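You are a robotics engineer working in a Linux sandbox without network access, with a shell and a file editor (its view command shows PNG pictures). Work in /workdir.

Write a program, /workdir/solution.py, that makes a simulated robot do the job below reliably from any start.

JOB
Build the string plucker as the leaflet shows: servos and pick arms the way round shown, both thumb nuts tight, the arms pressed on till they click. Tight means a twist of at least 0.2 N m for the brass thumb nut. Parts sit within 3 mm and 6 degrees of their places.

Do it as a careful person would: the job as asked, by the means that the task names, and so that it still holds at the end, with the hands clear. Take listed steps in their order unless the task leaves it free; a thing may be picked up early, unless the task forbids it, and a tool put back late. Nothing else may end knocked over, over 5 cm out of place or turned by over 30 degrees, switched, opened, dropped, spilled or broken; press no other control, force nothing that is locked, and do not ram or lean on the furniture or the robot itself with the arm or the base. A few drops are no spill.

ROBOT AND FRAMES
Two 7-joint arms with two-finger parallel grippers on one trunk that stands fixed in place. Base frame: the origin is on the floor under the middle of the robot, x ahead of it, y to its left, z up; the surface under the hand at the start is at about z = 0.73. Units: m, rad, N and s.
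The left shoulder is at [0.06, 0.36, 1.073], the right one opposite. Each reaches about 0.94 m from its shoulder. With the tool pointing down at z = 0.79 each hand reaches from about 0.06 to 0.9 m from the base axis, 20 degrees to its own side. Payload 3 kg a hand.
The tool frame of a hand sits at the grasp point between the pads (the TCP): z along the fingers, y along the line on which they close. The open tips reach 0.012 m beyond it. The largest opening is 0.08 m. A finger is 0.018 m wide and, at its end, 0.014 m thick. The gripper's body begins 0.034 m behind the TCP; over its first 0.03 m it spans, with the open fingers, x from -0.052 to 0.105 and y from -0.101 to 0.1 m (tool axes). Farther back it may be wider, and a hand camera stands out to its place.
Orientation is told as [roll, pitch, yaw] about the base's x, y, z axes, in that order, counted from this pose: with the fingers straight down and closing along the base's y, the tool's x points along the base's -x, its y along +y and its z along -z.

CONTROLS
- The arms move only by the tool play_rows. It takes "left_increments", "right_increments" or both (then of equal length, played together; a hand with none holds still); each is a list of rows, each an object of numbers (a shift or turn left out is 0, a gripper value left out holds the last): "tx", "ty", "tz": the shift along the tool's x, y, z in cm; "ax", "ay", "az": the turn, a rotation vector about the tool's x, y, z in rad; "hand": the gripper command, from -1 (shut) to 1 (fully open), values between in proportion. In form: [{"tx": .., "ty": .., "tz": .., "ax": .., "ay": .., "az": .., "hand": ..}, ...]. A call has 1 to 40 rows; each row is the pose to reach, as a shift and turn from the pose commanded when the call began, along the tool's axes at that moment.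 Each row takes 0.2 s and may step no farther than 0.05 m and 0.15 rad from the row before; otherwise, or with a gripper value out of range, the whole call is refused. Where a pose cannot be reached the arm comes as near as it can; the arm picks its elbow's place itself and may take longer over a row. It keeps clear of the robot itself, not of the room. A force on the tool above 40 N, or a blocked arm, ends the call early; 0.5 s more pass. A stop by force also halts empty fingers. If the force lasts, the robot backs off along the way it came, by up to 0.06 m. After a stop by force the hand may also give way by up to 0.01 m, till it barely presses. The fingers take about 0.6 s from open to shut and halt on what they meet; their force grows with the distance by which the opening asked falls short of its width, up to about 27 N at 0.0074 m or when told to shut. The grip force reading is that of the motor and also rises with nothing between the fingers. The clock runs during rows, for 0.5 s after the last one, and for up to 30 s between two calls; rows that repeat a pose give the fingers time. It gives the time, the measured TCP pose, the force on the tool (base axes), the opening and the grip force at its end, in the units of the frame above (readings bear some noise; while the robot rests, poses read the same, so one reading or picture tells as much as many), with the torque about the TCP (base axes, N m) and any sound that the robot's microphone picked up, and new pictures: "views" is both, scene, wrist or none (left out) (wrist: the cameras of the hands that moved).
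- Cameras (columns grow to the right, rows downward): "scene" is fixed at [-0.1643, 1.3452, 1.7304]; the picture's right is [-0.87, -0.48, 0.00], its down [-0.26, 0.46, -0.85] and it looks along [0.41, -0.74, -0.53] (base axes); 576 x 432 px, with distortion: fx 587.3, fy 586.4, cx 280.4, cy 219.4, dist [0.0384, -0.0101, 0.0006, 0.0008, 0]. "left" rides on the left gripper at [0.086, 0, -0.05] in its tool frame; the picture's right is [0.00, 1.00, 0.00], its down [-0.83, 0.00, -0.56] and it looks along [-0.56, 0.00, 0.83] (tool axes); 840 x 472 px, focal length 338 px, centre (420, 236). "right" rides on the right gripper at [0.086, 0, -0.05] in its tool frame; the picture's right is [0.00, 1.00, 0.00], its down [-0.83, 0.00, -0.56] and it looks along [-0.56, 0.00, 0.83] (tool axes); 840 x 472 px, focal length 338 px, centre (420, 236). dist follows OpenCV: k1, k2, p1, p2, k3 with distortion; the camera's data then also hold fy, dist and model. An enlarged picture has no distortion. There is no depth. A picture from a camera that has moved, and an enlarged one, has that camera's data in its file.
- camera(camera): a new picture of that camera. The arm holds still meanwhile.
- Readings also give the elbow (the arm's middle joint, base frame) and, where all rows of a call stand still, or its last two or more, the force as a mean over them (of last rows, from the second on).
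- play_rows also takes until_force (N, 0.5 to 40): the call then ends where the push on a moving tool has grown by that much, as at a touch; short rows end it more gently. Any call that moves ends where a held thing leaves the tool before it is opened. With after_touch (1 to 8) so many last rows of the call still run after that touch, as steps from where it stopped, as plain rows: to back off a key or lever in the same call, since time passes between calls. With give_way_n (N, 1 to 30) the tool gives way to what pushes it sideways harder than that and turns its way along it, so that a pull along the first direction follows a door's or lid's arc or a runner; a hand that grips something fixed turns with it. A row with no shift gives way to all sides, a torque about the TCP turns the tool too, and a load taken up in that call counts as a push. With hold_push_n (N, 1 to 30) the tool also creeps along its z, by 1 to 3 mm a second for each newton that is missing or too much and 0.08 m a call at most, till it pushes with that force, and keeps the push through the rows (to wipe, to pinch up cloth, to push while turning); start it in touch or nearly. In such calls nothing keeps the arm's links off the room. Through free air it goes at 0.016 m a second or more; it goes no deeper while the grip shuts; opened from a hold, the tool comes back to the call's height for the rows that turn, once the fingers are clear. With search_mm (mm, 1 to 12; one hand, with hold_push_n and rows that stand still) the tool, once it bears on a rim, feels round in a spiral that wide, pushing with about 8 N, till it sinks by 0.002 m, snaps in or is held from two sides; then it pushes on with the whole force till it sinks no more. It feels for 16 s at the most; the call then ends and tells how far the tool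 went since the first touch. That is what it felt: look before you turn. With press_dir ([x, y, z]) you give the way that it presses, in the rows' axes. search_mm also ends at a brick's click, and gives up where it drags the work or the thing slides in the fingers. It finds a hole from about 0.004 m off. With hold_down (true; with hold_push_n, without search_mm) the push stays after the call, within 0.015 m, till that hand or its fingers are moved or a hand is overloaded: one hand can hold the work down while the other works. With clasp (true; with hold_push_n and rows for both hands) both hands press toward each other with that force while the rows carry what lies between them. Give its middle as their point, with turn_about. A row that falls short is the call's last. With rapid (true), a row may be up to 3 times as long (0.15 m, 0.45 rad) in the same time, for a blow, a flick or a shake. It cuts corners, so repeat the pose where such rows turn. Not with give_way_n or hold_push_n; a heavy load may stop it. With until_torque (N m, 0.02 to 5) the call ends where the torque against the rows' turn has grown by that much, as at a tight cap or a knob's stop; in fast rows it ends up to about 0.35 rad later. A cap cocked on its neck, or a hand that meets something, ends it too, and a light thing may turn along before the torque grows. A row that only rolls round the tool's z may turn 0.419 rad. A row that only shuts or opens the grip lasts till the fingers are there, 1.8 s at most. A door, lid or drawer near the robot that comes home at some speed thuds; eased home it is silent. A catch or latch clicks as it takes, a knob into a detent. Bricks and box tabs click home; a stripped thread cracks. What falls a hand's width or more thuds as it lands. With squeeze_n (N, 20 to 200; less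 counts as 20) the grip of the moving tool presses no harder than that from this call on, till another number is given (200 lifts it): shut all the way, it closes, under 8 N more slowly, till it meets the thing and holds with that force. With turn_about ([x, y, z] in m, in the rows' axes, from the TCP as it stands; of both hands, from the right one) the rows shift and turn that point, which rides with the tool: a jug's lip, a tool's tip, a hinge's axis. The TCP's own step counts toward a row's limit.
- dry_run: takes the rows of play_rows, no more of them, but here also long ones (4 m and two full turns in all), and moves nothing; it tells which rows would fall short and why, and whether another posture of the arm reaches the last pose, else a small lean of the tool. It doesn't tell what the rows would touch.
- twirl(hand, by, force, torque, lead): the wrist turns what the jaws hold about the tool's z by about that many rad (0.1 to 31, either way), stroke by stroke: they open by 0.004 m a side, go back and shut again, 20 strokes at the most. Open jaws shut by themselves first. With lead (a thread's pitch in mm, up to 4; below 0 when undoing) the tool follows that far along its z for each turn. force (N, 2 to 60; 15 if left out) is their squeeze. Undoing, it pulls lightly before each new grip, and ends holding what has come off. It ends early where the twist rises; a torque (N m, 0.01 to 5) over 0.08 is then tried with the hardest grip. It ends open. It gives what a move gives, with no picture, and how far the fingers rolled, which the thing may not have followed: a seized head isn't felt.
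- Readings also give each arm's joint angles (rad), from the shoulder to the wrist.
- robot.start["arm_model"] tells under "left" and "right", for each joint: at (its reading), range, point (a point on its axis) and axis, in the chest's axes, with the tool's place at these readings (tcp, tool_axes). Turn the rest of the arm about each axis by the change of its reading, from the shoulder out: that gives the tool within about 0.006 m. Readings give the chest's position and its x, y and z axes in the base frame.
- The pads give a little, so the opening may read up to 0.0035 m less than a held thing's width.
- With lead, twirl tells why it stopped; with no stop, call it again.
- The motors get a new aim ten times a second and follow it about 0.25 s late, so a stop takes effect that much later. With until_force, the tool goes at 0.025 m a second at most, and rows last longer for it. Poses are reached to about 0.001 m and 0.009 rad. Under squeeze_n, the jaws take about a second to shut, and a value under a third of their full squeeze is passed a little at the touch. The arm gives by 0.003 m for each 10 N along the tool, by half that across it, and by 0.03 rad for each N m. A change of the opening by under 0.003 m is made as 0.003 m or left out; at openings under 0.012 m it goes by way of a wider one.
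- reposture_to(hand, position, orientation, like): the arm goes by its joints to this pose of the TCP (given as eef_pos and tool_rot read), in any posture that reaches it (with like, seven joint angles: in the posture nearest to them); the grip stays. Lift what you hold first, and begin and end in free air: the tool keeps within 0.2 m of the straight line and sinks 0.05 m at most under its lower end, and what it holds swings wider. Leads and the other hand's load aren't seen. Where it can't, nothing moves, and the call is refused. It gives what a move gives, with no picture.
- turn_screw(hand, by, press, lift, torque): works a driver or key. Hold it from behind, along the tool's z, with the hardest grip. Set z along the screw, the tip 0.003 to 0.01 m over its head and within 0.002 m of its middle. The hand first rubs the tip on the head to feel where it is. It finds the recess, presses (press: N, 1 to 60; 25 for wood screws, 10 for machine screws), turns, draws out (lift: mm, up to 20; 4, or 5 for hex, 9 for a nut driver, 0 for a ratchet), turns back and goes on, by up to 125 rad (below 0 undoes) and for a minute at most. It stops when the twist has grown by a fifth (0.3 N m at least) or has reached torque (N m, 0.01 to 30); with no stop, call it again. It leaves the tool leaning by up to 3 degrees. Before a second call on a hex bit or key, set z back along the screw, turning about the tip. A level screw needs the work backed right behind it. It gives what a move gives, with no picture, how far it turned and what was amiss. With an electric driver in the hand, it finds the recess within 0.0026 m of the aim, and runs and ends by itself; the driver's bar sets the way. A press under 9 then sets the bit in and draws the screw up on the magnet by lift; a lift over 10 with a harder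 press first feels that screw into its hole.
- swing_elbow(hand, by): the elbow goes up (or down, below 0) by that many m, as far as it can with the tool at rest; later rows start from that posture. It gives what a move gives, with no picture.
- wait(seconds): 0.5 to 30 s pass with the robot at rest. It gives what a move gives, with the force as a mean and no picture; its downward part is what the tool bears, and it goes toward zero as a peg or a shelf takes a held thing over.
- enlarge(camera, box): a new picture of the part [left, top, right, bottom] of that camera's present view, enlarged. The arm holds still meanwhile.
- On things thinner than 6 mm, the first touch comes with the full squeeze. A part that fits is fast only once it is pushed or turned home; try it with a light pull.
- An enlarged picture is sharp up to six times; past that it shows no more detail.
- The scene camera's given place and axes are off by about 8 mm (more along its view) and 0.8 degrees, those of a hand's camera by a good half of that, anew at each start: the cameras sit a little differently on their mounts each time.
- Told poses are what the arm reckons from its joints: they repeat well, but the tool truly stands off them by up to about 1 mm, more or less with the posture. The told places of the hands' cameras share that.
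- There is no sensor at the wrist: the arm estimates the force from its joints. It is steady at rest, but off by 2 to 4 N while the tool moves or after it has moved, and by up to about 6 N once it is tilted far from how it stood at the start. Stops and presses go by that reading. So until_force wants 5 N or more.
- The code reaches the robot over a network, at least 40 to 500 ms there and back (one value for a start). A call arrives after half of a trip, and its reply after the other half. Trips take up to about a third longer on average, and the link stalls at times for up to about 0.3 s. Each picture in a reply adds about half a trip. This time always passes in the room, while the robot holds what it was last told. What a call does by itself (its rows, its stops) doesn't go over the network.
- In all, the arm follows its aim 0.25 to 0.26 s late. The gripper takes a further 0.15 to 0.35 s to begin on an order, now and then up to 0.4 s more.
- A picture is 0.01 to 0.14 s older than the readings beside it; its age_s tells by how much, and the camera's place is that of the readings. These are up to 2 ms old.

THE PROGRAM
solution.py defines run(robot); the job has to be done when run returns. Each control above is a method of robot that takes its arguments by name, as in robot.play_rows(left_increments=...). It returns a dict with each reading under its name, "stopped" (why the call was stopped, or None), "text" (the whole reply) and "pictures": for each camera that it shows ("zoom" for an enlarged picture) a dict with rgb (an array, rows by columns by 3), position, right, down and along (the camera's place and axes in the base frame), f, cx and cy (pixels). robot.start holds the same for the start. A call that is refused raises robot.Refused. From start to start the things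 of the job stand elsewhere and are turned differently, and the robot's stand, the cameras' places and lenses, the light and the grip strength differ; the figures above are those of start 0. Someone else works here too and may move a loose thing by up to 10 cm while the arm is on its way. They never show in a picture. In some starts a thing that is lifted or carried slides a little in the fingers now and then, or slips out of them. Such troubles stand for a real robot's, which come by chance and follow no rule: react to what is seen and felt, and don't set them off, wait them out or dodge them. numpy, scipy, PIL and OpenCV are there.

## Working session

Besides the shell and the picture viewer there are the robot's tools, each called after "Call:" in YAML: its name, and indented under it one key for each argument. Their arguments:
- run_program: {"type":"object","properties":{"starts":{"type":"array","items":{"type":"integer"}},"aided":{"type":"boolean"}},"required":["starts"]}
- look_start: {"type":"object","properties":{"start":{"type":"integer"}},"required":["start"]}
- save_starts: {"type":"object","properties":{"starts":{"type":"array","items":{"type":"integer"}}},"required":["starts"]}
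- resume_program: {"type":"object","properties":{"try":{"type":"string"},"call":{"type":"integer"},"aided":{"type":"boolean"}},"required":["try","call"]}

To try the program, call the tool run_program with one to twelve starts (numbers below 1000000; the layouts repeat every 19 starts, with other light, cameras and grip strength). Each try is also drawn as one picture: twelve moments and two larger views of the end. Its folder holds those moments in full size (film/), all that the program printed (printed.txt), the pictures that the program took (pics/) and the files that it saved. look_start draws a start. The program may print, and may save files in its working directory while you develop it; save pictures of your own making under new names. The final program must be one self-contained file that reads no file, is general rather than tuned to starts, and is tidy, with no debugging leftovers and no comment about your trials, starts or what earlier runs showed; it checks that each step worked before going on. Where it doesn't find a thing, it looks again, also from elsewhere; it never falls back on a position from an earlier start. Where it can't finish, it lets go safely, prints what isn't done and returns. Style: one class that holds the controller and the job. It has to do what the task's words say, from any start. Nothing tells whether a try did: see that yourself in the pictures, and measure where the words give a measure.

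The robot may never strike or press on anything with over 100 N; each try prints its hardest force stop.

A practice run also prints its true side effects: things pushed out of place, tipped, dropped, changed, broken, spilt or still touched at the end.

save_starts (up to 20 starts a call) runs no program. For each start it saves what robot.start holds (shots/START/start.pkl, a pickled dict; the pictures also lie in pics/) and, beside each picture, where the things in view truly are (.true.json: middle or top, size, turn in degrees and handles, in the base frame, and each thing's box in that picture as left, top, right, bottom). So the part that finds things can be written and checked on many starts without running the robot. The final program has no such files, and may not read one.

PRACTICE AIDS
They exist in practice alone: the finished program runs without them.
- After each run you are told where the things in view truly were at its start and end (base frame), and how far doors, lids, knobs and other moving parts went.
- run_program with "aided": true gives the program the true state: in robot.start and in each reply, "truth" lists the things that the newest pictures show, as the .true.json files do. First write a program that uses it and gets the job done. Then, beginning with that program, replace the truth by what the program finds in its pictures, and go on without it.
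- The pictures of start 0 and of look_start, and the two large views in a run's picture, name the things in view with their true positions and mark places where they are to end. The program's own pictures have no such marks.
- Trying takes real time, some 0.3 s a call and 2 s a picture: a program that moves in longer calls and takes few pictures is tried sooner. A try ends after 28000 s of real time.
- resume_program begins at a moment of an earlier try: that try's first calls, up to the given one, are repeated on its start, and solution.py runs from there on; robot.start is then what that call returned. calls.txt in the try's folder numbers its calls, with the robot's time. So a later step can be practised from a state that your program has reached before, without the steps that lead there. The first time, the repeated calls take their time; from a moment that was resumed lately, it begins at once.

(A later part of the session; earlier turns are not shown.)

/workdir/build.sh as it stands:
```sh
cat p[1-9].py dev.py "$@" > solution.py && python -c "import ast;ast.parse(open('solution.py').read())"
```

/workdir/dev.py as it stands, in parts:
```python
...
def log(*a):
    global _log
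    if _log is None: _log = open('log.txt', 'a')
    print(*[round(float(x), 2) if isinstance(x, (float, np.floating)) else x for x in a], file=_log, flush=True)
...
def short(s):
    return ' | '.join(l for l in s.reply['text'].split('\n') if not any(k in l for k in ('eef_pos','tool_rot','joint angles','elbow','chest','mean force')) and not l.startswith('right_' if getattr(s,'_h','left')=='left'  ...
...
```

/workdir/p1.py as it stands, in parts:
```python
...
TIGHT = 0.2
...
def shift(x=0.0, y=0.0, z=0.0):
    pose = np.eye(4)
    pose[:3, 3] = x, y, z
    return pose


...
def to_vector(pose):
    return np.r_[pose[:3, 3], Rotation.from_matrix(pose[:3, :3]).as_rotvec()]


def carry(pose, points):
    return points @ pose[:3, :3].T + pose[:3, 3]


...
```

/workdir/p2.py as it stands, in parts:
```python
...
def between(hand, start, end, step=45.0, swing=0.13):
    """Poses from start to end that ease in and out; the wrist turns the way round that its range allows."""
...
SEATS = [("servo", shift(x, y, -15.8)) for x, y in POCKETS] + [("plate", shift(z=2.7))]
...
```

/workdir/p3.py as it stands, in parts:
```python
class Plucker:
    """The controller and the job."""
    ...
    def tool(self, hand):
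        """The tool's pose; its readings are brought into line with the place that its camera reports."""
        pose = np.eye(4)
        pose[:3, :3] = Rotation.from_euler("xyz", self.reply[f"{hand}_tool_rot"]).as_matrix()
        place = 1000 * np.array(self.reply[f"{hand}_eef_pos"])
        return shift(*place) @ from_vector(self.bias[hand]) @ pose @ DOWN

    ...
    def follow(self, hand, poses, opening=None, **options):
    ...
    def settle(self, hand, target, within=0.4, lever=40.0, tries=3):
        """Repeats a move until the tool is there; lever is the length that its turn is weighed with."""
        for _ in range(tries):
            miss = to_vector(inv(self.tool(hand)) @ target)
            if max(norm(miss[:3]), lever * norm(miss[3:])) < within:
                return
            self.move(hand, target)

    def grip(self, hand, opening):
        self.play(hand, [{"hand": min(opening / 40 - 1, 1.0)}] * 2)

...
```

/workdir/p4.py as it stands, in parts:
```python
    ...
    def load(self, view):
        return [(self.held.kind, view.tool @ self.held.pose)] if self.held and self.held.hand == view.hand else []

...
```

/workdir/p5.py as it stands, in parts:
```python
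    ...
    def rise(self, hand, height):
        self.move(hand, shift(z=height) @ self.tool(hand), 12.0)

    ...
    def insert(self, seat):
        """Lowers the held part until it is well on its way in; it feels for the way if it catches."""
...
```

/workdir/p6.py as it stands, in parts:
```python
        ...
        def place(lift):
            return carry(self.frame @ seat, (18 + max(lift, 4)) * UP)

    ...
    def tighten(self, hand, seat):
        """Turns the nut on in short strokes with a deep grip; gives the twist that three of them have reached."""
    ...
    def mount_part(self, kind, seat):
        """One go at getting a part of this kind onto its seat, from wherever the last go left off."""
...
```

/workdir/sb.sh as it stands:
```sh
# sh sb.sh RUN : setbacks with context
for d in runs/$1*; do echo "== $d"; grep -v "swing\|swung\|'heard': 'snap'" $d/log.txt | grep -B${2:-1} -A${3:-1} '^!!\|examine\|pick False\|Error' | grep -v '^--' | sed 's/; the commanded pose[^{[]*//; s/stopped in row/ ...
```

```bash
cd /workdir && cat ed.py && cp -r p[1-6].py bak3/ 2>/dev/null; mkdir -p bak4 && cp p[1-6].py bak4/ && export OPENBLAS_NUM_THREADS=1 && python st.py 035; sh sb.sh 035_ 2 2
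```

```text
def sub(f,*pairs):
    s=open(f).read()
    for a,b in pairs:
        assert s.count(a)>=1,(f,a)
        s=s.replace(a,b)
    open(f,'w').write(s)
def cut(f,a,b,new):
    s=open(f).read(); i=s.index(a); j=s.index(b,i) if b else len(s)
    open(f,'w').write(s[:i]+new+s[j:])
('frame', 'a') 310 [0.68 0.73 0.75 0.83 0.92 0.99]
('frame', 'n') 97 [0.6  0.6  0.62 0.79 0.91 0.94]
('frame', 'p') 36 [0.73 0.74 0.75 0.84 0.91 0.93]
('frame', 's') 216 [0.76 0.78 0.82 0.9  0.98 1.  ]
('ins', 'a') 72 [0.4  0.41 0.63 1.63 2.35 2.55]
('ins', 'n') 24 [4.36 4.5  5.04 6.81 7.67 7.73]
('ins', 'p') 12 [ 5.77  5.79  5.87  7.33 10.57 11.47]
('ins', 's') 72 [-0.69 -0.63 -0.5  -0.12  0.31  0.51]
('insp', 'a') 144 [0.87 0.88 0.9  0.96 0.98 0.99]
('insp', 'n') 49 [0.9  0.9  0.92 0.97 1.   1.  ]
('insp', 'p') 12 [0.85 0.85 0.86 0.89 0.91 0.91]
('insp', 's') 72 [0.72 0.73 0.75 0.86 0.93 0.96]
('lean', 'a') 72 [0.04 0.09 0.19 0.41 1.03 1.8 ]
('lean', 'n') 25 [0.03 0.08 0.26 0.77 1.6  1.94]
('lean', 'p') 12 [0.13 0.14 0.15 0.3  0.49 0.5 ]
('lean', 's') 72 [0.01 0.01 0.25 0.76 1.22 2.01]
('load', 'a') 156 [0.89 0.9  0.93 0.99 1.   1.  ]
('load', 'n') 50 [0.9  0.9  0.91 0.95 0.99 0.99]
('load', 'p') 24 [0.85 0.85 0.87 0.91 0.93 0.94]
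('load', 's') 150 [0.84 0.89 0.91 0.98 1.   1.  ]
('ntw', 'n') 24 [ 3.    3.23  4.3   8.   21.   24.  ]
('pick', 'a') 84 [0.81 0.83 0.84 0.92 0.95 0.96]
('pick', 'n') 26 [0.91 0.92 0.95 0.97 0.98 0.98]
('pick', 'p') 12 [0.87 0.87 0.88 0.92 0.93 0.93]
('pick', 's') 78 [0.77 0.77 0.79 0.86 0.9  0.92]
('press', 'a') 74 [0.   0.   0.65 1.   1.   1.  ]
('side', 'a') 144 [0.01 0.05 0.14 0.49 1.08 1.43]
('side', 'n') 49 [0.01 0.02 0.04 0.17 0.52 0.57]
('side', 'p') 12 [0.07 0.08 0.11 0.21 0.35 0.4 ]
('side', 's') 72 [0.04 0.05 0.07 0.37 0.78 0.95]
('tw', 'n') 24 [0.26 0.26 0.26 0.34 0.47 0.5 ]
('yaw', 'a') 144 [0.   0.01 0.05 0.3  0.91 1.37]
('yaw', 'n') 49 [ 0.   0.   0.   0.   0.  94.4]
('yaw', 'p') 12 [0.   0.   0.   0.06 0.21 0.24]
('yaw', 's') 72 [0.01 0.01 0.03 0.42 1.22 1.5 ]
('z', 'a') 72 [-0.28 -0.26  0.01  0.73  1.36  2.41]
('z', 'n') 25 [-0.43 -0.41 -0.33  0.29  0.86  1.55]
('z', 'p') 12 [0.2  0.21 0.27 0.44 0.56 0.58]
('z', 's') 72 [-2.   -1.6  -1.27 -0.57  0.07  0.19]
== runs/035_start228
  #452 load [0.94, 0.87, 0.88, 0.83, 0.89, 0.89, 0.92, 0.93, 0.8] [ 0.07 -0.05 -0.36 -0.45  0.63  0.11] op 13.0
#456 t=1265 10 g(528,-20,0)1.00 left cost 1.69 w 14 tilt 0 False cpu 78.14
  #459 pick False g(528,-20,0)0.50 z 730.65 False
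#459 t=1275 10 g(520,70,17)0.96 left cost 1.53 w 14 tilt 0 False cpu 79.48
  #467 pick True g(520,70,17)0.90 z 729.77 [-0.61  0.    0.58 -0.46  0.06  0.2 ]
== runs/035_start229
== runs/035_start230
  #520 inspect [0.96] [ 0.78  0.31  0.76  0.23 -0.37  0.1 ] True
#520 t=1341 11 g(805,-188,96)0.91 right cost 7.11 w 38 tilt 0 [ 528.66 -108.66  730.      0.      0.    135.01] cpu 123.73
!! #526 pick the fingers did not get hold of the green part op 51.7
!! #526 mount_part the fingers did not get hold of the green part op 51.7
#528 t=1364 11 g(805,-186,96)0.93 right cost 13.3 w 38 tilt -0.2 [ 460.   -127.76  730.     -0.     -0.    -90.01] cpu 126.16
  #530 pick False g(805,-186,96)0.50 z 729.4 False
#530 t=1368 11 g(755,-169,107)0.94 right cost 4.77 w 14 tilt 0.2 False cpu 126.58
  #536 pick True g(755,-170,108)0.88 z 729.13 [ 0.18  0.   -0.7  -0.17  0.02  0.29]
== runs/035_start231
  #554 inspect [0.93] [-0.91  0.12  0.62 -0.52  0.18 -0.32] True
#554 t=1345 13 o(638,-113,39)0.80 right cost 2.93 w 14 tilt 0 False cpu 151.4
  #556 pick False o(637,-113,72)0.95 z 730.26 False
#556 t=1350 13 o(637,-113,72)0.95 right cost 2.93 w 14 tilt 0 False cpu 151.94
  #562 pick True o(637,-113,72)0.95 z 729.99 [ 0.   -0.    0.53 -0.03  0.27 -0.26]
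== runs/035_start233
  #622 inspect [0.97] [ 0.37  0.14  0.51 -0.25  0.25 -0.07] True
#622 t=1520 11 g(929,-215,92)0.96 right cost 17.24 w 38 tilt 0.72 [ 520.   -107.76  730.     -0.     -0.    -90.01] cpu 141.78
  #624 pick False g(929,-216,92)0.87 z 729.64 False
#624 t=1532 11 g(929,-216,92)0.87 right cost 18.21 w 38 tilt 0.72 [ 520.   -107.76  730.     -0.     -0.    -90.01] cpu 143.11
  #630 pick True g(929,-216,92)0.88 z 729.7 [-0.22  0.    0.04  0.19  0.17 -0.05]
  #729 inspect [0.97] [ 0.34  0.18  0.73 -0.15  0.2  -0.22] True
#729 t=1748 14 o(595,-196,-46)0.82 right cost 7.48 w 14 tilt 0 [547.76 -80.   730.     0.     0.     0.  ] cpu 174.64
  #731 pick False o(591,-194,-46)0.94 z 729.61 False
#731 t=1755 14 o(591,-194,-46)0.94 right cost 7.25 w 14 tilt 0 [547.76 -80.   730.     0.     0.     0.  ] cpu 176.32
  #738 pick True o(591,-194,-46)0.95 z 729.95 [-0.23 -0.   -0.28 -0.03 -0.11 -0.17]
== runs/035_start236
== runs/035_start237
   run [ 0.02  0.   -0.04  0.   -0.02  0.07 -0.03 -0.01  0.   -0.02  0.03  0.05  0.11 -0.06 -0.1  -0.01]
  #273 frame [0.65, 0.65, 0.65] [ 0.31 -0.03  0.8  -0.19 -0.06 -0.12]
  #286 examine True n(752,99,7)0.91 z 30.75 up [ 0.   -0.01  1.  ] cpu 4.91
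  #286 inspect [0.91] [-0.11 -0.26 -0.43 -0.3  -0.71 94.4 ] True
   twists [ 0.13  0.24  0.06  0.08  0.19 -0.18 -0.1   0.06  0.22  0.13  0.03 -0.02  0.21 -0.03 -0.03  0.24 -0.04  0.17  0.12  0.08  0.34]
   twists [ 0.11  0.08  0.13  0.22  0.16  0.1   0.26 -0.12  0.24  0.23]
#502 t=1318 9 g(497,-88,-125)0.81 left cost 2.21 w 14 tilt 0 False cpu 104.34
  #505 pick False g(497,-88,-125)0.50 z 729.69 False
#505 t=1329 9 g(466,-21,-130)0.95 left cost 1.77 w 14 tilt 0 False cpu 105.41
  #513 pick True g(466,-21,-130)0.88 z 729.34 [-0.21  0.   -0.45 -0.2   0.08 -0.03]
== runs/035_start238
  #469 pick True g(575,-374,67)0.90 z 730.06 [-0.04  0.   -0.13 -0.27  0.01 -0.03]
   #470 play_rows row 10 (right hand): the held thing left the tool{}
!! #470 line_up the right hand was held up: row 10 (right hand): the held thing left the tool
!! #470 mount_part the right hand was held up: row 10 (right hand): the held thing left the tool
  #486 examine True g(584,-343,-8)0.94 z -0.37 up [0.01 0.   1.  ] cpu 3.93
#486 t=1155 11 g(584,-343,-8)0.94 right cost 1.78 w 14 tilt 0 False cpu 113.29
  #493 pick True g(583,-343,-7)0.81 z 729.49 [-0.18  0.   -0.17 -0.05  0.03  0.06]
== runs/035_start239
#23 t=66 0 s(571,288,-140)0.82 left cost 1.14 w 32 tilt 0 False cpu 34.36
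   #29 play_rows row 3 (left hand): the held thing left the tool{}
!! #29 pick the servo part slipped op 0.0
!! #29 mount_part the servo part slipped op 0.0
  #45 examine True s(579,295,-143)0.80 z -0.62 up [-0. -0.  1.] cpu 15.01
#45 t=116 0 s(721,334,56)0.85 left cost 1.14 w 32 tilt 0 False cpu 51.69
  #51 pick True s(720,334,56)0.86 z 729.42 [ 0.22  0.    0.76  0.21  0.06 -0.33]
== runs/035_start240
== runs/035_start242
  #468 inspect [0.96] [ 0.68  0.22  0.87  0.13 -0.46  0.08] True
#468 t=1196 11 g(571,513,107)0.67 left cost 6.87 w 38 tilt 0 [511.34 111.34 730.     0.     0.    45.  ] cpu 105.32
  #483 examine False g(570,521,-5)0.53 z -0.33 up [ 0. -0.  1.] cpu 4.04
  #483 pick False g(570,521,-5)0.53 z 729.67 False
#483 t=1227 11 g(395,-261,-19)0.62 right cost 3.06 w 14 tilt -0.2 False cpu 109.97
  #490 pick True g(394,-262,-22)0.86 z 729.55 [-0.25  0.    0.3  -0.26 -0.09  0.09]
== runs/035_start246
  #541 pick True g(808,-297,116)0.90 z 729.95 [-0.04 -0.   -0.47  0.04  0.09 -0.23]
  #543 load [0.83, 0.85, 0.89, 0.84, 0.69, 0.73, 0.81, 0.88, 0.87] [ 0.07  0.74 -0.31  3.95  6.97  5.62] op 13.0
!! #543 line_up the green part does not sit in the fingers as it should op 13.0
!! #543 mount_part the green part does not sit in the fingers as it should op 13.0
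  #548 load [0.95, 1.0, 0.74, 0.86, 0.98, 0.98, 0.86, 1.0, 0.74] [ 0.47  0.14 -1.11 -0.05  0.72 -0.4 ] op 13.0
  #548 frame [0.86, 0.86, 0.86] [ 0.35 -0.12 -0.29 -0.7  -0.31  0.2 ]
```

```bash
cd /workdir && cat p2.py
```

```text
# ---------------------------------------------------------------- the robot's shape and reach

DOWN = np.diag([-1.0, 1.0, -1.0, 1.0])
CAMERA = shift(86.2, 0, -50.4) @ turn(y=-np.arcsin(0.562)) @ turn(z=np.pi / 2)
UPPER_ARM, FOREARM, FOREARM_BEND, WRIST_OFFSET, HAND_LENGTH = 326.6, 392.8, 0.21, 88.0, 207.0
# Edges of the +y fingertip that the hand's camera sees; y counts from the pad's face.
TIP_EDGES = np.array([[(-8.7, 2, -5.2), (-8.7, 7.5, -5.2)], [(8.7, 2, -5.15), (8.7, 8, -5.15)],
                      [(8.7, 9.45, -4), (8.7, 9.45, 8)], [(8.2, 2.5, 10.45), (8.2, 13, 10.45)],
                      [(8.7, 14.35, -4), (8.7, 14.35, 8)]])
TILTS = (0, 0.2, -0.2, 0.35, -0.4, 0.45, -0.5, 0.55, -0.6, 0.65, 0.72, 0.8)
STEEP_TILTS = np.linspace(-0.6, 0.9, 21)
# The bounds of the workplace, to its right and behind it, in the leaflet's axes.
WALLS = np.array([(x, -565, z) for x in range(-600, 190, 15) for z in range(0, 600, 15)]
                 + [(185, y, z) for y in range(-565, 600, 15) for z in range(0, 600, 15)], float)


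def tool_pose(x, y, z, yaw=0.0, tilt=0.0):
    """Fingers down; a positive tilt leans the hand away from its camera's side."""
    return shift(x, y, z) @ turn(z=yaw) @ turn(y=tilt) @ DOWN


def shoulder(hand):
    return np.array([60.0, 360.0 * HANDS[hand], 1073.0])


def nearer_hand(point):
    return "left" if point[1] > 0 else "right"


def lean_and_yaw(hand, tool):
    """The tool's lean as a rotation vector, its yaw within the wrist's range, and how far that is from mid-range."""
    axis = np.cross(-UP, tool[:3, 2])
    lean = unit(axis) * np.arctan2(norm(axis), -tool[2, 2])
    outward = tool[:3, 3] - HAND_LENGTH * tool[:3, 2] - shoulder(hand)
    middle = np.arctan2(outward[1], outward[0]) - HANDS[hand] * np.pi / 4
    twist = wrap(yaw_of(turn(*-lean) @ tool @ DOWN) - middle)
    return lean, middle + twist, twist


def strain(hand, tool):
    """How near the arm comes to its limits at this pose: 0 at ease, infinite beyond them."""
    wrist = tool[:3, 3] - HAND_LENGTH * tool[:3, 2] - shoulder(hand)
    wrist -= WRIST_OFFSET * unit(wrist - tool[:3, 2] * (wrist @ tool[:3, 2]))
    span, twist = norm(wrist), abs(lean_and_yaw(hand, tool)[2])
    spare, beyond = UPPER_ARM + FOREARM - span, -HANDS[hand] * tool[1, 3]
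    if spare < 2 or span < 230 or twist > 2.7 or beyond > 230:
        return np.inf
    outward = unit(wrist * [1, 1, 0])
    forearm = (np.arccos(-wrist[2] / span) - FOREARM_BEND
               - np.arccos((FOREARM**2 + span**2 - UPPER_ARM**2) / (2 * FOREARM * span)))
    bend = forearm - np.arctan2(tool[:3, 2] @ outward, -tool[2, 2]) - 0.4 * abs(tool[:3, 2] @ np.cross(UP, outward))
    if bend < -0.12:
        return np.inf
    return max(0, 1 - spare / 40) ** 2 * 4 + max(0, twist - 2.1) * 3 + max(0, 0.1 - bend) * 20 + max(0, beyond) / 150


def between(hand, start, end, step=45.0, swing=0.13):
    """Poses from start to end that ease in and out; the wrist turns the way round that its range allows."""
    first, last = (np.r_[pose[:3, 3], np.hstack(lean_and_yaw(hand, pose)[:2])] for pose in (start, end))
    way = last - first
    count = int(1.3 * max(norm(way[:3]) / step, norm(way[3:]) / swing)) + 1
    shares = np.arange(1, count + 1) / count
    states = first + np.outer(shares - 0.25 * np.sin(2 * np.pi * shares) / (2 * np.pi), way)
    return [from_vector(state[:6]) @ turn(z=state[6]) @ DOWN for state in states]


def hand_boxes(opening):
    """Low and high corners, in the tool's axes, of boxes that enclose the hand; the two fingertips come first."""
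    finger = np.array([[(-9, 0, -6), (9, 14.2, 12)], [(-10.5, 6, -15), (10.5, 21, -6)],
                       [(-11.5, 9, -34), (11.5, 27, -15)]]) + [0, opening / 2, 0]
    fingers = [np.sort(box * [1, side, 1], axis=0) for box in finger for side in (1, -1)]
    return np.array(fingers + [[(-20, -102, -100), (20, 102, -34)], [(-52, -18, -80), (-20, 18, -42)],
                               [(72, -14, -68), (92, 14, -35)], [(20, -14, -80), (105, 14, -48)],
                               [(-65, -95, -280), (65, 95, -95)]])


def clearance(tool, boxes, cloud):
    """The least distance, up to 25 mm, from the boxes to the cloud's points."""
    local = carry(inv(tool), cloud)
    local = local[((local > boxes[:, 0].min(0) - 25) & (local < boxes[:, 1].max(0) + 25)).all(1)]
    gaps = np.maximum(np.maximum(boxes[:, :1] - local, local - boxes[:, 1:]), 0)
    return np.sqrt((gaps**2).sum(2).min(initial=25.0**2))


def lowest(tool, boxes):
    return tool[2, 3] + (boxes * tool[2, :3]).min(1).sum(1).min()


def grasps(yaws, width, tips, x=0.0, backs=(0,), drop=None, cost=0.0):
    """Tool poses in a part's axes, with the fingertips at that height and the jaws closing on that width.

    The hand comes from the direction "above", open wider by gap. backs are shifts toward the side that it leans to;
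    drop, for grasps that a part can be mounted with, is how far over its seat the fingers have to let it go.
    """
    found = []
    for yaw, back, tilt in product(np.radians(yaws), backs, TILTS):
        height = tips + 3 + 9 * np.cos(tilt) + 5.7 * abs(np.sin(tilt))
        pose = shift(x) @ turn(z=yaw) @ tool_pose(2 * np.sin(tilt) + back * np.sign(tilt), 0, height, 0, tilt)
        if abs(tilt) > 0.3 or not back:
            found.append(SimpleNamespace(pose=pose, width=width, gap=10, above=UP, tilt=tilt, drop=drop,
                                         cost=cost + 4 * abs(tilt) + 1.5 * back / max(*backs, 1)))
    return found


def pinch(jaws, points):
    """The grasp of jaws that close on these points, given in their axes; None if they would not hold."""
    x, y, z = points.T
    passed, touched = y[(abs(x) < 10) & (z < 12.5)], points[(abs(x) < 7.5) & (abs(z - 2.5) < 7)]
    if len(touched) < 20 or not 5 < np.ptp(touched[:, 1]) < 65:
        return None
    low, high = touched[:, 1].min(), touched[:, 1].max()
    one, other = touched[touched[:, 1] < low + 0.8, ::2], touched[touched[:, 1] > high - 0.8, ::2]
    skew = norm(np.maximum(np.maximum(one.min(0) - other.max(0), other.min(0) - one.max(0)), 0)) / (high - low)
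    bulge = np.ptp(passed) - (high - low)
    if 15 * skew + 1.5 * bulge > 5:
        return None
    return SimpleNamespace(pose=jaws @ shift(y=(low + high) / 2), width=high - low + 0.4, gap=7 + bulge,
                           above=-jaws[:3, 2], cost=15 * skew + 1.5 * bulge)


def pinches(kind, pose):
    """Yields grasps for a part that lies at this pose, whichever way up."""
    model = MODELS[kind]
    closings = [(heading @ turn(x=slope))[:3, 1] for heading in headings(24) for slope in (0, 0.35, -0.35, 0.7, -0.7)]
    closings += [side * axis for side in (1, -1) for axis in pose[:3, :3].T if abs(axis[2]) < 0.72]
    for (x, y, z), tilt in product(closings, STEEP_TILTS):
        jaws = shift(*carry(pose, model.middle)) @ turn(z=np.arctan2(-x, y)) @ turn(x=np.arcsin(z))
        jaws = inv(pose) @ jaws @ tool_pose(0, 0, 0, 0, tilt)
        points = carry(inv(jaws), model.skin[::1 + len(model.skin) // 2500])
        for aside, depth in product((0, -4, 4, -9, 9), (3, 7, 11, 16)):
            grasp = pinch(jaws @ shift(aside, 0, -depth), points - [aside, 0, -depth])
            if grasp:
                grasp.cost += 4 * abs(z) + (aside**2 + (depth - 3) ** 2) / 25
                yield grasp


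def set_down(kind, grasp):
    """The most upright pose, just over the table, that a part held so can be let go in, after its cost."""
    held, boxes = inv(grasp.pose), hand_boxes(grasp.width)
    ups = np.c_[np.sin(STEEP_TILTS), 0 * STEEP_TILTS, -np.cos(STEEP_TILTS)]
    under_part = -(carry(held, MODELS[kind].cloud) @ ups.T).min(0)
    under_hand = (-(boxes[:, :, None] * ups).min(1).sum(2).T + np.where(np.arange(len(boxes)) < 6, 1, 5)).max(1)
    drops = np.maximum(under_hand - under_part, 0)
    costs = 20 * np.arccos(np.clip(ups @ held[:3, 2], -1, 1)) + abs(STEEP_TILTS) + drops / 4 + 99 * (drops > 13)
    index = costs.argmin()
    return costs[index], tool_pose(0, 0, TABLE + under_part[index] + drops[index], 0, STEEP_TILTS[index]) @ held


GRASPS = {"servo": grasps((90, 270), 32, 21, drop=0) + grasps((0, 180), 16, 18, backs=(0, 6)),
          "plate": (grasps((90, 270), 74, 5, backs=(0, 7, 14), drop=8.5)
                    + [grasp for x in (-33, 33) for grasp in grasps((90, 270), 8, 5, x, (0, 7, 14), 11.5, 2)
                       + grasps((90, 270), 8, 7.5, x, (0, 7), 9, 4) + grasps((0, 180), 48, 5, x, drop=0, cost=3)]),
          "nut": grasps(range(0, 360, 20), 26, 6, drop=0)}
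GRASPS["green"] = GRASPS["orange"] = (grasps((0, 180), 14, 2.5, backs=(0, 2), drop=0)
                                      + grasps((90, 270), 38, 1.5, 12, (0, 2, 5), cost=1)
                                      + grasps((25, 50, 130, 155, 205, 230, 310, 335), 14, 7, cost=1))

# Where the parts belong, in the frame's axes and in the leaflet's order.
SEATS = [("servo", shift(x, y, -15.8)) for x, y in POCKETS] + [("plate", shift(z=2.7))]
SEATS += [("nut", shift(x, 0, 6.2)) for x in STUDS]
SEATS += [("green" if index < 3 else "orange", shift(x + 8, y, 17.2)) for index, (x, y) in enumerate(POCKETS)]
# How far above its seat a part first meets the assembly, is well on its way in, and may be let go at the most.
ENTRY = {"servo": 16.0, "plate": 19.5, "nut": 14.5, "green": 5.0, "orange": 5.0}
ENGAGED = {"servo": 6.0, "plate": 10.2, "nut": 10.0, "green": 3.0, "orange": 3.0}
GUIDED = {**ENGAGED, "plate": 13.0}
```

```bash
cd /workdir && grep -h 'twists' runs/035_*/log.txt runs/032_*/log.txt | cut -c1-220; grep -h '   run' runs/035_*/log.txt | cut -c1-160 | head -24; ls runs/035_start230 | grep -v '^v' ; sed -n 520,530p runs/035_start230/calls.txt | cut -c1-200
```

```text
   twists [0.06 0.22 0.03 0.07 0.33 0.28 0.42]
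   twists [ 0.12 -0.11  0.34  0.23 -0.06  0.2   0.25]
   twists [ 0.17  0.15  0.16  0.13  0.38  0.05  0.09  0.18 -0.02 -0.06  0.17  0.08  0.15  0.12 -0.04  0.2  -0.02 -0.09  0.06  0.19  0.37  0.05  0.16  0.32]
   twists [0.15 0.21 0.33 0.33 0.12 0.24]
   twists [ 0.12 -0.01  0.17  0.22  0.2   0.17  0.09  0.48  0.08 -0.02  0.26  0.24]
   twists [ 0.16  0.22  0.05  0.02  0.15  0.13  0.17 -0.12  0.1   0.25 -0.02 -0.05  0.27 -0.06  0.03  0.25]
   twists [ 0.18  0.03  0.2   0.24 -0.05  0.26  0.26]
   twists [ 0.09  0.23 -0.15  0.   -0.05  0.32  0.37]
   twists [ 0.02  0.1   0.04 -0.08  0.19  0.04 -0.07  0.2   0.13  0.19  0.05  0.08  0.35  0.05  0.01  0.25  0.1   0.13  0.08  0.03  0.24]
   twists [-0.01  0.13 -0.04 -0.08  0.08  0.1   0.22  0.11  0.3   0.22 -0.06 -0.08  0.09  0.04 -0.06  0.21  0.21  0.31  0.    0.07  0.32]
   twists [0.14 0.13 0.44 0.43 0.17 0.24]
   twists [0.38 0.29 0.28]
   twists [ 0.13  0.24  0.06  0.08  0.19 -0.18 -0.1   0.06  0.22  0.13  0.03 -0.02  0.21 -0.03 -0.03  0.24 -0.04  0.17  0.12  0.08  0.34]
   twists [ 0.11  0.08  0.13  0.22  0.16  0.1   0.26 -0.12  0.24  0.23]
   twists [-0.15  0.5   0.   -0.05  0.34  0.21  0.38]
   twists [ 0.33 -0.02  0.28  0.24]
   twists [-0.06  0.14  0.18  0.24 -0.02  0.28  0.17  0.09  0.09  0.21 -0.01  0.03  0.13  0.24]
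   twists [ 0.07  0.3   0.11 -0.05  0.24  0.01  0.04  0.21  0.23]
   twists [-0.17  0.25  0.11  0.4   0.07  0.31]
   twists [ 0.18  0.01  0.16  0.15  0.05  0.18  0.22  0.3   0.42 -0.02  0.36]
   twists [0.32 0.14 0.36 0.16 0.   0.26]
   twists [ 0.05  0.23  0.19  0.4  -0.04  0.32]
   twists [ 0.04  0.17 -0.07  0.15  0.13  0.32  0.28 -0.04  0.22  0.17 -0.06 -0.08  0.09  0.1   0.09  0.24]
   twists [ 0.03  0.24  0.09  0.16  0.22  0.09 -0.01  0.15  0.03 -0.07  0.02  0.13  0.29  0.05  0.18  0.32]
   twists [ 0.38 -0.01  0.32  0.39]
   twists [ 0.33  0.2   0.12  0.18  0.38 -0.04  0.08  0.14  0.17  0.27]
   twists [ 0.01  0.12  0.22  0.19 -0.01  0.24  0.25  0.03  0.2   0.27]
   twists [ 0.01  0.09 -0.1   0.06  0.05  0.08  0.3  -0.07  0.18  0.2   0.01 -0.2   0.24  0.14  0.16  0.14  0.34]
   twists [0.16 0.23 0.28 0.34]
   twists [0.3  0.12 0.21 0.43 0.01 0.17 0.22 0.47]
   twists [ 0.16  0.43  0.08  0.13  0.34 -0.05 -0.01  0.26]
   twists [ 0.02 -0.03  0.22  0.25  0.23  0.38]
   twists [ 0.12  0.33 -0.03 -0.05  0.28 -0.14  0.05  0.23]
   twists [0.16 0.12 0.23 0.21 0.25 0.28]
   twists [0.27 0.09 0.18 0.12 0.31 0.13 0.13 0.27]
   twists [ 0.28  0.14  0.1   0.07  0.33  0.13  0.15  0.07 -0.03  0.07  0.08  0.07  0.15  0.07 -0.12  0.28]
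   twists [ 0.    0.34 -0.05 -0.01  0.2   0.28  0.33]
   twists [ 0.16  0.43  0.15 -0.01  0.23  0.04  0.1   0.21  0.21  0.35]
   twists [0.15 0.43 0.15 0.11 0.37 0.06 0.12 0.16 0.26]
   twists [0.29 0.37 0.26]
   twists [ 0.17  0.36  0.13  0.06  0.27  0.   -0.07  0.09  0.12  0.25]
   twists [0.14 0.18 0.3  0.23 0.11 0.15 0.24]
   twists [ 0.13 -0.02  0.05  0.09  0.27  0.11  0.03  0.18 -0.1   0.11 -0.04  0.11  0.3   0.05  0.12  0.22  0.01 -0.02  0.23]
   twists [0.42 0.14 0.28 0.25]
   twists [ 0.04  0.16  0.01  0.06  0.17  0.22  0.33  0.09  0.12  0.32 -0.04 -0.09  0.2   0.21  0.26]
   twists [ 0.25  0.13  0.28  0.22 -0.03  0.24]
   run [ 0.03  0.   -0.02  0.03 -0.02 -0.11  0.06 -0.06  0.01 -0.02 -0.03 -0.01  0.07  0.26  0.37  0.44]
   run [-0.09 -0.03  0.01 -0.06  0.09  0.   -0.02  0.01 -0.15 -0.15  0.09  0.03  0.17  0.18]
   run [ 0.04  0.05 -0.07 -0.16 -0.03 -0.03 -0.03 -0.04 -0.03 -0.08 -0.14  0.01 -0.07  0.07  0.07  0.17]
   run [-0.03 -0.06  0.02 -0.02 -0.06  0.    0.   -0.02 -0.01]
   run [-0.04  0.16  0.07  0.11  0.27]
   run [-0.01  0.   -0.03  0.02  0.04 -0.04  0.01 -0.13  0.01 -0.02 -0.21 -0.03  0.04  0.09  0.11  0.14]
   run [ 0.01  0.05  0.05 -0.02  0.12  0.05 -0.02 -0.03 -0.02  0.   -0.07  0.15  0.2   0.12  0.16  0.02]
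   run [-0.01  0.04  0.04  0.03  0.05  0.04  0.05 -0.04 -0.1  -0.04  0.    0.02  0.08  0.18  0.08]
   run [ 0.    0.01 -0.07 -0.04 -0.01 -0.01 -0.02  0.04  0.03  0.03  0.03  0.12  0.32  0.17  0.15]
   run [ 0.   -0.05 -0.02 -0.13 -0.06 -0.06 -0.21  0.16  0.03 -0.12 -0.03  0.03 -0.13  0.07  0.07 -0.07]
   run [ 0.07  0.07  0.    0.06  0.06  0.05 -0.04 -0.01  0.01  0.03 -0.04  0.12  0.36  0.19  0.11 -0.05]
   run [-0.08  0.02  0.02  0.03 -0.02  0.05 -0.1   0.02 -0.05  0.05 -0.03  0.15 -0.05  0.31  0.4   0.4 ]
   run [ 0.04 -0.08 -0.06 -0.01 -0.15 -0.12 -0.03 -0.12 -0.2   0.03  0.11  0.28  0.22  0.27  0.15  0.13]
   run [ 0.02  0.   -0.04  0.   -0.02  0.07 -0.03 -0.01  0.   -0.02  0.03  0.05  0.11 -0.06 -0.1  -0.01]
   run [-0.01  0.01  0.   -0.01 -0.03 -0.07  0.01 -0.02 -0.05  0.04  0.09  0.17  0.22  0.27  0.22  0.26]
   run [-0.08  0.02 -0.01 -0.04 -0.02 -0.04  0.01 -0.05 -0.07 -0.01 -0.03 -0.07  0.1   0.34  0.23  0.15]
   run [ 0.03  0.01 -0.01 -0.09 -0.05  0.07  0.    0.    0.04  0.04  0.17  0.15  0.22  0.19 -0.01]
   run [-0.02  0.04  0.04  0.02 -0.01  0.    0.02  0.02  0.02 -0.04 -0.09 -0.02 -0.17  0.27  0.26  0.29]
   run [ 0.19  0.1   0.1  -0.02 -0.01 -0.01  0.   -0.04 -0.02 -0.08  0.03  0.09  0.06  0.09  0.14]
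   run [ 0.02  0.   -0.02 -0.03  0.01  0.18 -0.01 -0.03 -0.03 -0.03 -0.2  -0.01  0.13  0.14  0.31  0.32]
   run [ 0.02  0.    0.13  0.01 -0.03 -0.09 -0.03  0.07 -0.02  0.15  0.13  0.19 -0.1   0.19  0.1 ]
   run [-0.02  0.06 -0.04 -0.01  0.07 -0.03  0.01 -0.01 -0.05 -0.04  0.02  0.04  0.01  0.18  0.24  0.23]
   run [ 0.    0.    0.07 -0.03  0.   -0.05  0.03  0.05 -0.01 -0.01 -0.04  0.15  0.32  0.16  0.22]
   run [ 0.01 -0.01 -0.05 -0.01  0.09 -0.06  0.01 -0.04  0.05 -0.03 -0.03  0.01 -0.02 -0.06  0.    0.02]
calls.txt
film
film.png
log.txt
pics
printed.txt
solution.py
520 1341.9 s play_rows
521 1351.3 s play_rows
522 1352.2 s play_rows
523 1353.6 s play_rows
524 1356.5 s play_rows
525 1358.3 s play_rows
526 1359.9 s play_rows
527 1361.3 s play_rows
528 1364.0 s play_rows
529 1367.9 s play_rows
530 1368.9 s play_rows
```

```bash
cd /workdir && cat > /tmp/g.py <<'E'
import sys; sys.path.insert(0,'.')
import glob,pickle,re,numpy as np
for r in sorted(glob.glob('runs/035_*')+glob.glob('runs/032_*')):
    F={'left':[], 'right':[]}
    for f in sorted(glob.glob(r+'/v*.pkl'))[10:60:2]:
        d=pickle.load(open(f,'rb'))
        h=d['hand']
        if d['state']['held']: F[h].append(d['reply'][h+'_gripper_force'])
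    T=[];R=[]
    for l in open(r+'/log.txt'):
        if 'twists' in l: T+= [float(x) for x in l[l.index('[')+1:l.index(']')].split()]
        if l.startswith('   run'): R+= [float(x) for x in l[l.index('[')+1:l.index(']')].split()][-2:]
    print(r,{h:round(float(np.median(v)),1) for h,v in F.items() if v}, len(T), T and round(np.mean(T),2), T and round(np.std(T),2), R and round(np.mean(R),2))
E
python /tmp/g.py; ls runs | head -60 | tr '\n' ' '; cat runs/016_*/printed.txt | head -60 | cut -c1-200
```

```text
runs/032_start212 {'left': 38.9} 14 0.21 0.14 0.13
runs/032_start213 {'left': 32.1, 'right': 32.0} 27 0.12 0.13 0.18
runs/032_start214 {'left': 39.0, 'right': 38.8} 12 0.25 0.12 0.28
runs/032_start215 {'left': 42.8, 'right': 42.8} 14 0.17 0.15 0.45
runs/032_start216 {'left': 33.9, 'right': 34.1} 14 0.15 0.14 0.18
runs/032_start218 {'left': 32.9, 'right': 33.0} 24 0.14 0.11 0.09
runs/032_start221 {'left': 37.7, 'right': 38.4} 17 0.17 0.14 0.09
runs/032_start222 {'left': 44.9, 'right': 45.1} 12 0.23 0.11 0.2
runs/032_start224 {'left': 29.7, 'right': 30.0} 17 0.16 0.11 0.12
runs/032_start225 {'left': 31.9, 'right': 32.2} 23 0.13 0.12 0.18
runs/032_start226 {'left': 33.0, 'right': 32.5} 21 0.15 0.12 0.1
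runs/032_start227 {'left': 35.9, 'right': 35.8} 0 [] [] []
runs/035_start228 {'left': 37.1, 'right': 37.4} 14 0.17 0.15 0.29
runs/035_start229 {'left': 29.1, 'right': 28.8} 30 0.14 0.12 0.1
runs/035_start230 {'left': 36.9, 'right': 36.9} 28 0.13 0.13 0.11
runs/035_start231 {'left': 38.0, 'right': 38.1} 14 0.14 0.15 0.15
runs/035_start233 {'left': 33.9, 'right': 33.8} 42 0.1 0.12 0.02
runs/035_start236 {'left': 41.8, 'right': 41.9} 9 0.28 0.11 0.27
runs/035_start237 {'left': 28.8, 'right': 29.1} 31 0.11 0.12 0.09
runs/035_start238 {'left': 39.0, 'right': 39.1} 11 0.19 0.2 0.14
runs/035_start239 {'left': 29.1, 'right': 28.9} 23 0.12 0.11 0.2
runs/035_start240 {'left': 36.6, 'right': 37.1} 17 0.18 0.15 0.23
runs/035_start242 {'left': 36.3, 'right': 35.9} 12 0.2 0.14 0.21
runs/035_start246 {'left': 31.1, 'right': 30.9} 32 0.11 0.11 0.05
002_start0 004_start4 005_start0 006_start0 006_start1 006_start2 006_start3 006_start4 006_start5 006_start6 007_start10 007_start11 007_start12 007_start13 007_start14 007_start15 007_start16 007_start17 007_start18 007_start7 007_start8 007_start9 008_start0 009_start10 009_start11 009_start14 009_start2 009_start4 009_start6 010_start0 011_start0 012_start0 013_start0 014_start0 015_start0 016_start0 017_start0 018_start0 019_start19 019_start20 019_start21 019_start23 019_start25 019_start26 020_start26 021_start26 022_start26 023_start76 023_start77 023_start78 023_start79 023_start80 023_start82 023_start84 023_start86 023_start88 023_start91 024_start100 024_start102 024_start103 
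```

```bash
cd /workdir && cat resume2.py s2.py off.py; sed -n '/ 7 n(/,/ 9 g(/p' runs/035_start237/log.txt | cut -c1-150; python - <<'E'
import json,glob
f=sorted(glob.glob('/workdir/shots/0/pics/*.true.json'))[0]
d=json.load(open(f)); 
for t in (d if isinstance(d,list) else d.get('things',d)):
    if 'nut' in str(t): print(t)
E
```

```text
"""usage: python resume2.py snippet.py VIEW.pkl ... -> solution.py that restores the matching state and runs go(s)"""
import sys,pickle,base64,subprocess
D=[pickle.load(open(f,'rb')) for f in sys.argv[2:]]
blob=base64.b64encode(pickle.dumps([(d['n'],list(d['reply']['left_joint angles'])+list(d['reply']['right_joint angles']),d['state']) for d in D])).decode()
open('_extra.py','w').write(open(sys.argv[1]).read()+f'''
import base64 as _b64
def run(robot):
    q=np.r_[robot.start['left_joint angles'],robot.start['right_joint angles']]
    n,_,state=min(_pk.loads(_b64.b64decode("{blob}")),key=lambda c:norm(q-c[1]))
    r=_Rec(robot); r.n=n
    s=Plucker(r); vars(s).update(state)
    try: go(s)
    except Exception: log(_tb.format_exc()); print('CRASH')
''')
subprocess.run('sh build.sh _extra.py',shell=True)
def go(s):
    count=len(s.built)
    for _ in range(14):
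        if len(s.built)==count: s.attempt(s.mount_part,*SEATS[count])
    print('built',count,len(s.built))
import pickle,json,glob,time,sys,numpy as np
t0=time.time()
exec(''.join(open(f).read() for f in sorted(glob.glob('p[1-9].py'))))
np.set_printoptions(precision=2,suppress=True,linewidth=200)
from tools_mont import mont
A=np.arcsin(.562); MOUNT=np.eye(4); MOUNT[:3,:3]=np.array([[0,1,0],[-np.cos(A),0,-np.sin(A)],[-np.sin(A),0,np.cos(A)]]).T; MOUNT[:3,3]=86.2,0,-50.4
def mkview(c,op=80,k=np.zeros(6)):
    T=np.eye(4); u,s,vt=np.linalg.svd(np.stack([c['right'],c['down'],c['along']],1)); T[:3,:3]=u@vt; T[:3,3]=np.array(c['position'])*1e3
    im=cv2.GaussianBlur(c['rgb'].astype(np.float32),(0,0),0.7); tool=T@inv(MOUNT)
    w=np.median(((im+3)/(im+3).mean(2,keepdims=True))[::4,::4].reshape(-1,3),0)
    return SimpleNamespace(told=T,pose=T@from_vector(k),focal=c['f'],centre=np.array([c['cx'],c['cy']])-.5,image=im,maps={},white=w,holding=False,tool=tool,
        fingers=[('finger',tool@turn(z=a)@shift(y=op/2)) for a in(0,np.pi)])
def truth(n):
    o=[]
    for t in json.load(open(f'shots/{n%19}/pics/000_scene.true.json'))['things']:
        k={'plucker frame':'frame','clamp plate':'plate','mini servo':'servo','pick arm':'arm','brass thumb nut':'nut'}.get(t['name'])
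        if k: o.append((k,shift(t['centre'][0]*1e3,t['centre'][1]*1e3,730)@turn(z=np.radians(t['yaw']))@{'frame':shift(-14,4,25),'plate':shift(-14),'arm':shift(-12)}.get(k,np.eye(4))))
    return o
def sur(n):
    d=glob.glob(f'runs/00[67]_start{n}')[0]
    return [mkview(pickle.load(open(f'{d}/sur_{nm}.pkl','rb'))) for nm in('left0','left1','right0','right1')]
def draw(v,bodies,g=.7,step=None):
    im=(255*(np.clip(v.image,0,255)/255.)**g).astype(np.uint8).copy()
    for b in bodies:
        P,_=outline(v,[b],step or 5*norm(b[1][:3,3]-v.pose[:3,3])/v.focal,bodies)
        for u in project(v,P[in_picture(v,P)]): cv2.circle(im,tuple(int(x) for x in np.round(u*16)),10,(255,0,255),-1,cv2.LINE_AA,4)
    return im[::-1,::-1]
def ldv(f):
    d=pickle.load(open(f,'rb')); v=SimpleNamespace(**d); v.rgb=cv2.imdecode(v.jpg,1); v.image=cv2.GaussianBlur(v.rgb.astype(np.float32),(0,0),0.7); v.maps={}; return v
def restore(v):
    s=Plucker(SimpleNamespace(start=v.reply)); vars(s).update(pickle.loads(pickle.dumps(v.state))); return s
def vec(T): return to_vector(T)*[1,1,1,57.3,57.3,57.3]
#184 t=418 7 n(664,57,0)0.93 left cost 1.15 w 26 tilt 0 False cpu 77.09
  #191 pick True n(663,56,0)0.98 z 729.28 [ 0.37  0.   -0.24 -0.09  0.32 -0.02]
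  #193 load [0.95, 0.95, 0.95, 0.95, 0.95] [ 1.03 -0.14 -0.71 -0.01  0.16 -0.02] op 24.6
  #193 frame [0.91, 0.91, 0.91] [ 1.27 -1.39 -0.46  0.09  0.09  0.01]
  #196 load [0.97, 0.97, 0.97, 0.97, 0.97] [ 1.28 -0.06 -0.9  -0.07  0.28 -0.02] op 24.6
  #196 frame [0.94, 0.94, 0.94] [-0.03 -0.26 -0.15  0.03 -0.02  0.01]
  #201 lined [-0.48  0.15 15.59 -0.16 -0.21  0.14]
  #202 inserted 7.39
  #205 frame [0.86, 0.86, 0.86] [ 0.08 -0.26  0.17 -0.06  0.12  0.06]
  #205 inspect [0.98] [-0.17  0.03  6.54 -0.15 -0.92 -0.  ] False
   run [ 0.02  0.   -0.04  0.   -0.02  0.07 -0.03 -0.01  0.   -0.02  0.03  0.05  0.11 -0.06 -0.1  -0.01]
  #273 frame [0.65, 0.65, 0.65] [ 0.31 -0.03  0.8  -0.19 -0.06 -0.12]
   #274 swing_elbow None {'left hand out of reach, approached as far as the arm can': 'row 1'}
  #286 examine True n(752,99,7)0.91 z 30.75 up [ 0.   -0.01  1.  ] cpu 4.91
  #286 inspect [0.91] [-0.11 -0.26 -0.43 -0.3  -0.71 94.4 ] True
   twists [ 0.13  0.24  0.06  0.08  0.19 -0.18 -0.1   0.06  0.22  0.13  0.03 -0.02  0.21 -0.03 -0.03  0.24 -0.04  0.17  0.12  0.08  0.34]
#367 t=910 8 n(649,-34,0)0.97 right cost 1.08 w 26 tilt 0 False cpu 89.46
  #375 pick True n(651,-33,0)0.97 z 730.24 [ 0.56 -0.   -0.28 -0.01  0.29 -0.25]
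  #377 load [0.96, 0.96, 0.77, 0.96, 0.74] [ 1.05 -0.08 -0.5  -0.03  0.11 -0.25] op 24.6
  #377 frame [0.84, 0.84, 0.84] [-1.47  1.55 -0.37  0.23 -0.05  0.38]
  #380 load [0.95, 0.96, 0.95, 0.95, 0.96] [ 1.21 -0.1  -0.61  0.02  0.46 -0.25] op 24.6
  #380 frame [0.76, 0.76, 0.76] [-0.    0.24  0.79 -0.24  0.24 -0.16]
  #385 lined [-0.69  0.42 15.74  0.    0.28 -0.24]
  #386 inserted 6.64
  #389 frame [0.77, 0.78, 0.78] [ 0.07 -0.24 -1.06  0.42 -0.32  0.22]
  #389 inspect [1.0] [-0.   -0.05  6.59 -0.03 -0.26  0.  ] False
   run [-0.01  0.01  0.   -0.01 -0.03 -0.07  0.01 -0.02 -0.05  0.04  0.09  0.17  0.22  0.27  0.22  0.26]
  #458 frame [0.8, 0.8, 0.8] [ 0.15  0.12 -0.03 -0.32  0.15  0.11]
  #458 inspect [0.98] [-0.11 -0.17  0.72 -0.03  0.36 -0.  ] True
   twists [ 0.11  0.08  0.13  0.22  0.16  0.1   0.26 -0.12  0.24  0.23]
#502 t=1318 9 g(497,-88,-125)0.81 left cost 2.21 w 14 tilt 0 False cpu 104.34
{'name': 'brass thumb nut', 'centre': [0.507, 0.082, 0.737], 'size': [0.026, 0.026, 0.015], 'yaw': 149.0, 'tilt': 0, 'foot_top_z': [0.73, 0.745], 'box': [188, 150, 220, 178]}
{'name': 'brass thumb nut', 'centre': [0.67, -0.273, 0.737], 'size': [0.026, 0.026, 0.015], 'yaw': -21.0, 'tilt': 0, 'foot_top_z': [0.73, 0.745]}
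```

```bash
cd /workdir && cat > s4.py <<'E'
def nut_yaw(s, place):
    r = s.robot.camera(camera=s.hand)
    T = r['truth']; T = T['things'] if isinstance(T, dict) and 'things' in T else T
    if isinstance(T, dict): T = [t for v in T.values() for t in (v['things'] if isinstance(v, dict) else v)]
    t = min((t for t in T if t['name'] == 'brass thumb nut'), key=lambda t: norm(np.array(t['centre'][:2]) * 1000 - place[:2]))
    return t['yaw'], t['centre'][2]
def go(s):
    count = len(s.built); seat = SEATS[count][1]; place = carry(s.frame, seat[:3, 3])
    orig = Plucker.stroke; n = [0]; last = []
    def stroke(s, hand, start, end):
        n[0] += 1; last.append((hand, start, end))
        a = norm(to_vector(inv(start) @ end)[3:])
        if a > 1 and n[0] >= 10:
            s.settle(hand, start, 0.9, tries=2); s.grip(hand, 0)
            tq = []
            poses = between(hand, s.tool(hand), end, swing=0.13)
            y0 = s.tool(hand)
            for p in poses:
                s.follow(hand, [p]); tq.append((round(57.3 * norm(to_vector(inv(y0) @ s.tool(hand))[3:])), s.reply[f'{hand}_wrist_torque'][2]))
            s.grip(hand, 34); r = tq[-1][1] - s.reply[f'{hand}_wrist_torque'][2]
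            log('FINE', n[0], tq)
        else:
            r = orig(s, hand, start, end)
        log('STROKE', n[0], a * 57.3, r, nut_yaw(s, place))
        return r
    Plucker.stroke = stroke
    log('START', nut_yaw(s, place))
    s.mount_part(*SEATS[count])
    log('AGAIN')
    s.rise(s.hand, 30)
    global TIGHT
    for _ in range(2):
        s.tighten(s.hand, seat); s.rise(s.hand, 30)
    hand, start, end = last[-1]
    s.settle(hand, shift(z=30) @ start); s.settle(hand, start)
    for tq in (0.22, 0.3):
        s.reply = s.robot.twirl(hand=hand, by=6, force=60, torque=tq, lead=1)
        log('TWIRL', tq, short(s)[:600], nut_yaw(s, place))
E
for r in 233 236; do grep -m1 -A12 ' 7 n(' runs/035_start$r/log.txt | grep 'inspect\| n(' | cut -c1-100; done
```

```text
#203 t=444 7 n(662,94,0)0.95 left cost 1.94 w 26 tilt 0 False cpu 85.01
  #209 pick True n(666,94,0)0.96 z 730.28 [ 0.39  0.    0.42  0.17  0.27 -0.35]
  #223 inspect [0.98] [-0.08  0.1   6.67 -0.03 -0.76 -0.  ] False
  #293 inspect [0.98] [-0.04  0.03  0.25  0.02 -0.02  0.  ] True
#176 t=351 7 n(684,118,0)0.96 left cost 1.09 w 26 tilt 0 False cpu 61.45
  #183 pick True n(684,116,0)0.96 z 730.32 [ 0.5   0.    0.03  0.15  0.33 -0.4 ]
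  #197 inspect [0.94] [ 0.02 -0.03  6.92 -0.01 -0.59 -0.  ] False
  #267 inspect [0.94] [ 0.04  0.09 -0.11 -0.18 -0.21 -0.  ] True
```

```bash
cd /workdir && python resume2.py s4.py runs/035_start237/v205.pkl runs/035_start233/v223.pkl runs/035_start236/v197.pkl
```

```text
(no output)
```

Call:
resume_program:
  try: "035_start237"
  call: 205
  aided: true

```text
start 237: the program ran to its end; ended at 975 s after 319 calls; force stops 0; side effects: none; picture: runs/036_start237/film.png
truly, at the start (base frame, m): plucker frame middle [0.758, -0.025, 0.753], turned -87.0 degrees; clamp plate middle [0.875, -0.04, 0.737], turned -90.0 degrees; mini servo middle [0.564, 0.039, 0.749], turned 82.0 degrees; mini servo middle [0.913, 0.219, 0.749], turned -124.0 degrees; mini servo middle [0.648, 0.008, 0.749], turned 6.0 degrees; mini servo middle [0.756, 0.279, 0.749], turned 122.0 degrees; mini servo middle [0.517, 0.15, 0.749], turned 136.0 degrees; mini servo middle [0.725, 0.191, 0.749], turned 155.0 degrees; pick arm middle [0.551, -0.28, 0.743], turned 163.0 degrees; pick arm middle [0.689, -0.241, 0.743], turned 34.0 degrees; pick arm middle [0.586, -0.095, 0.743], turned -123.0 degrees; pick arm middle [0.903, -0.334, 0.743], turned -24.0 degrees; pick arm middle [0.492, -0.096, 0.743], turned -123.0 degrees; pick arm middle [0.752, -0.38, 0.743], turned 52.0 degrees; brass thumb nut middle [0.664, 0.058, 0.737], turned 160.0 degrees; brass thumb nut middle [0.651, -0.033, 0.737], turned 3.0 degrees
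truly, at the end (base frame, m): plucker frame middle [0.805, 0.042, 0.753], turned -39.0 degrees; clamp plate middle [0.807, 0.045, 0.765], turned -38.0 degrees; mini servo middle [0.863, 0.033, 0.758], turned -38.0 degrees; mini servo middle [0.844, 0.008, 0.758], turned -38.0 degrees; mini servo middle [0.805, 0.066, 0.758], turned -39.0 degrees; mini servo middle [0.785, 0.041, 0.758], turned -39.0 degrees; mini servo middle [0.728, 0.074, 0.758], turned -38.0 degrees; mini servo middle [0.748, 0.098, 0.758], turned -39.0 degrees; pick arm middle [0.551, -0.28, 0.743], turned 163.0 degrees; pick arm middle [0.689, -0.241, 0.743], turned 34.0 degrees; pick arm middle [0.586, -0.095, 0.743], turned -123.0 degrees; pick arm middle [0.903, -0.334, 0.743], turned -24.0 degrees; pick arm middle [0.492, -0.096, 0.743], turned -123.0 degrees; pick arm middle [0.752, -0.38, 0.743], turned 52.0 degrees; brass thumb nut middle [0.708, 0.123, 0.769], turned -26.0 degrees; brass thumb nut middle [0.651, -0.033, 0.737], turned 3.0 degrees
CRASH
```

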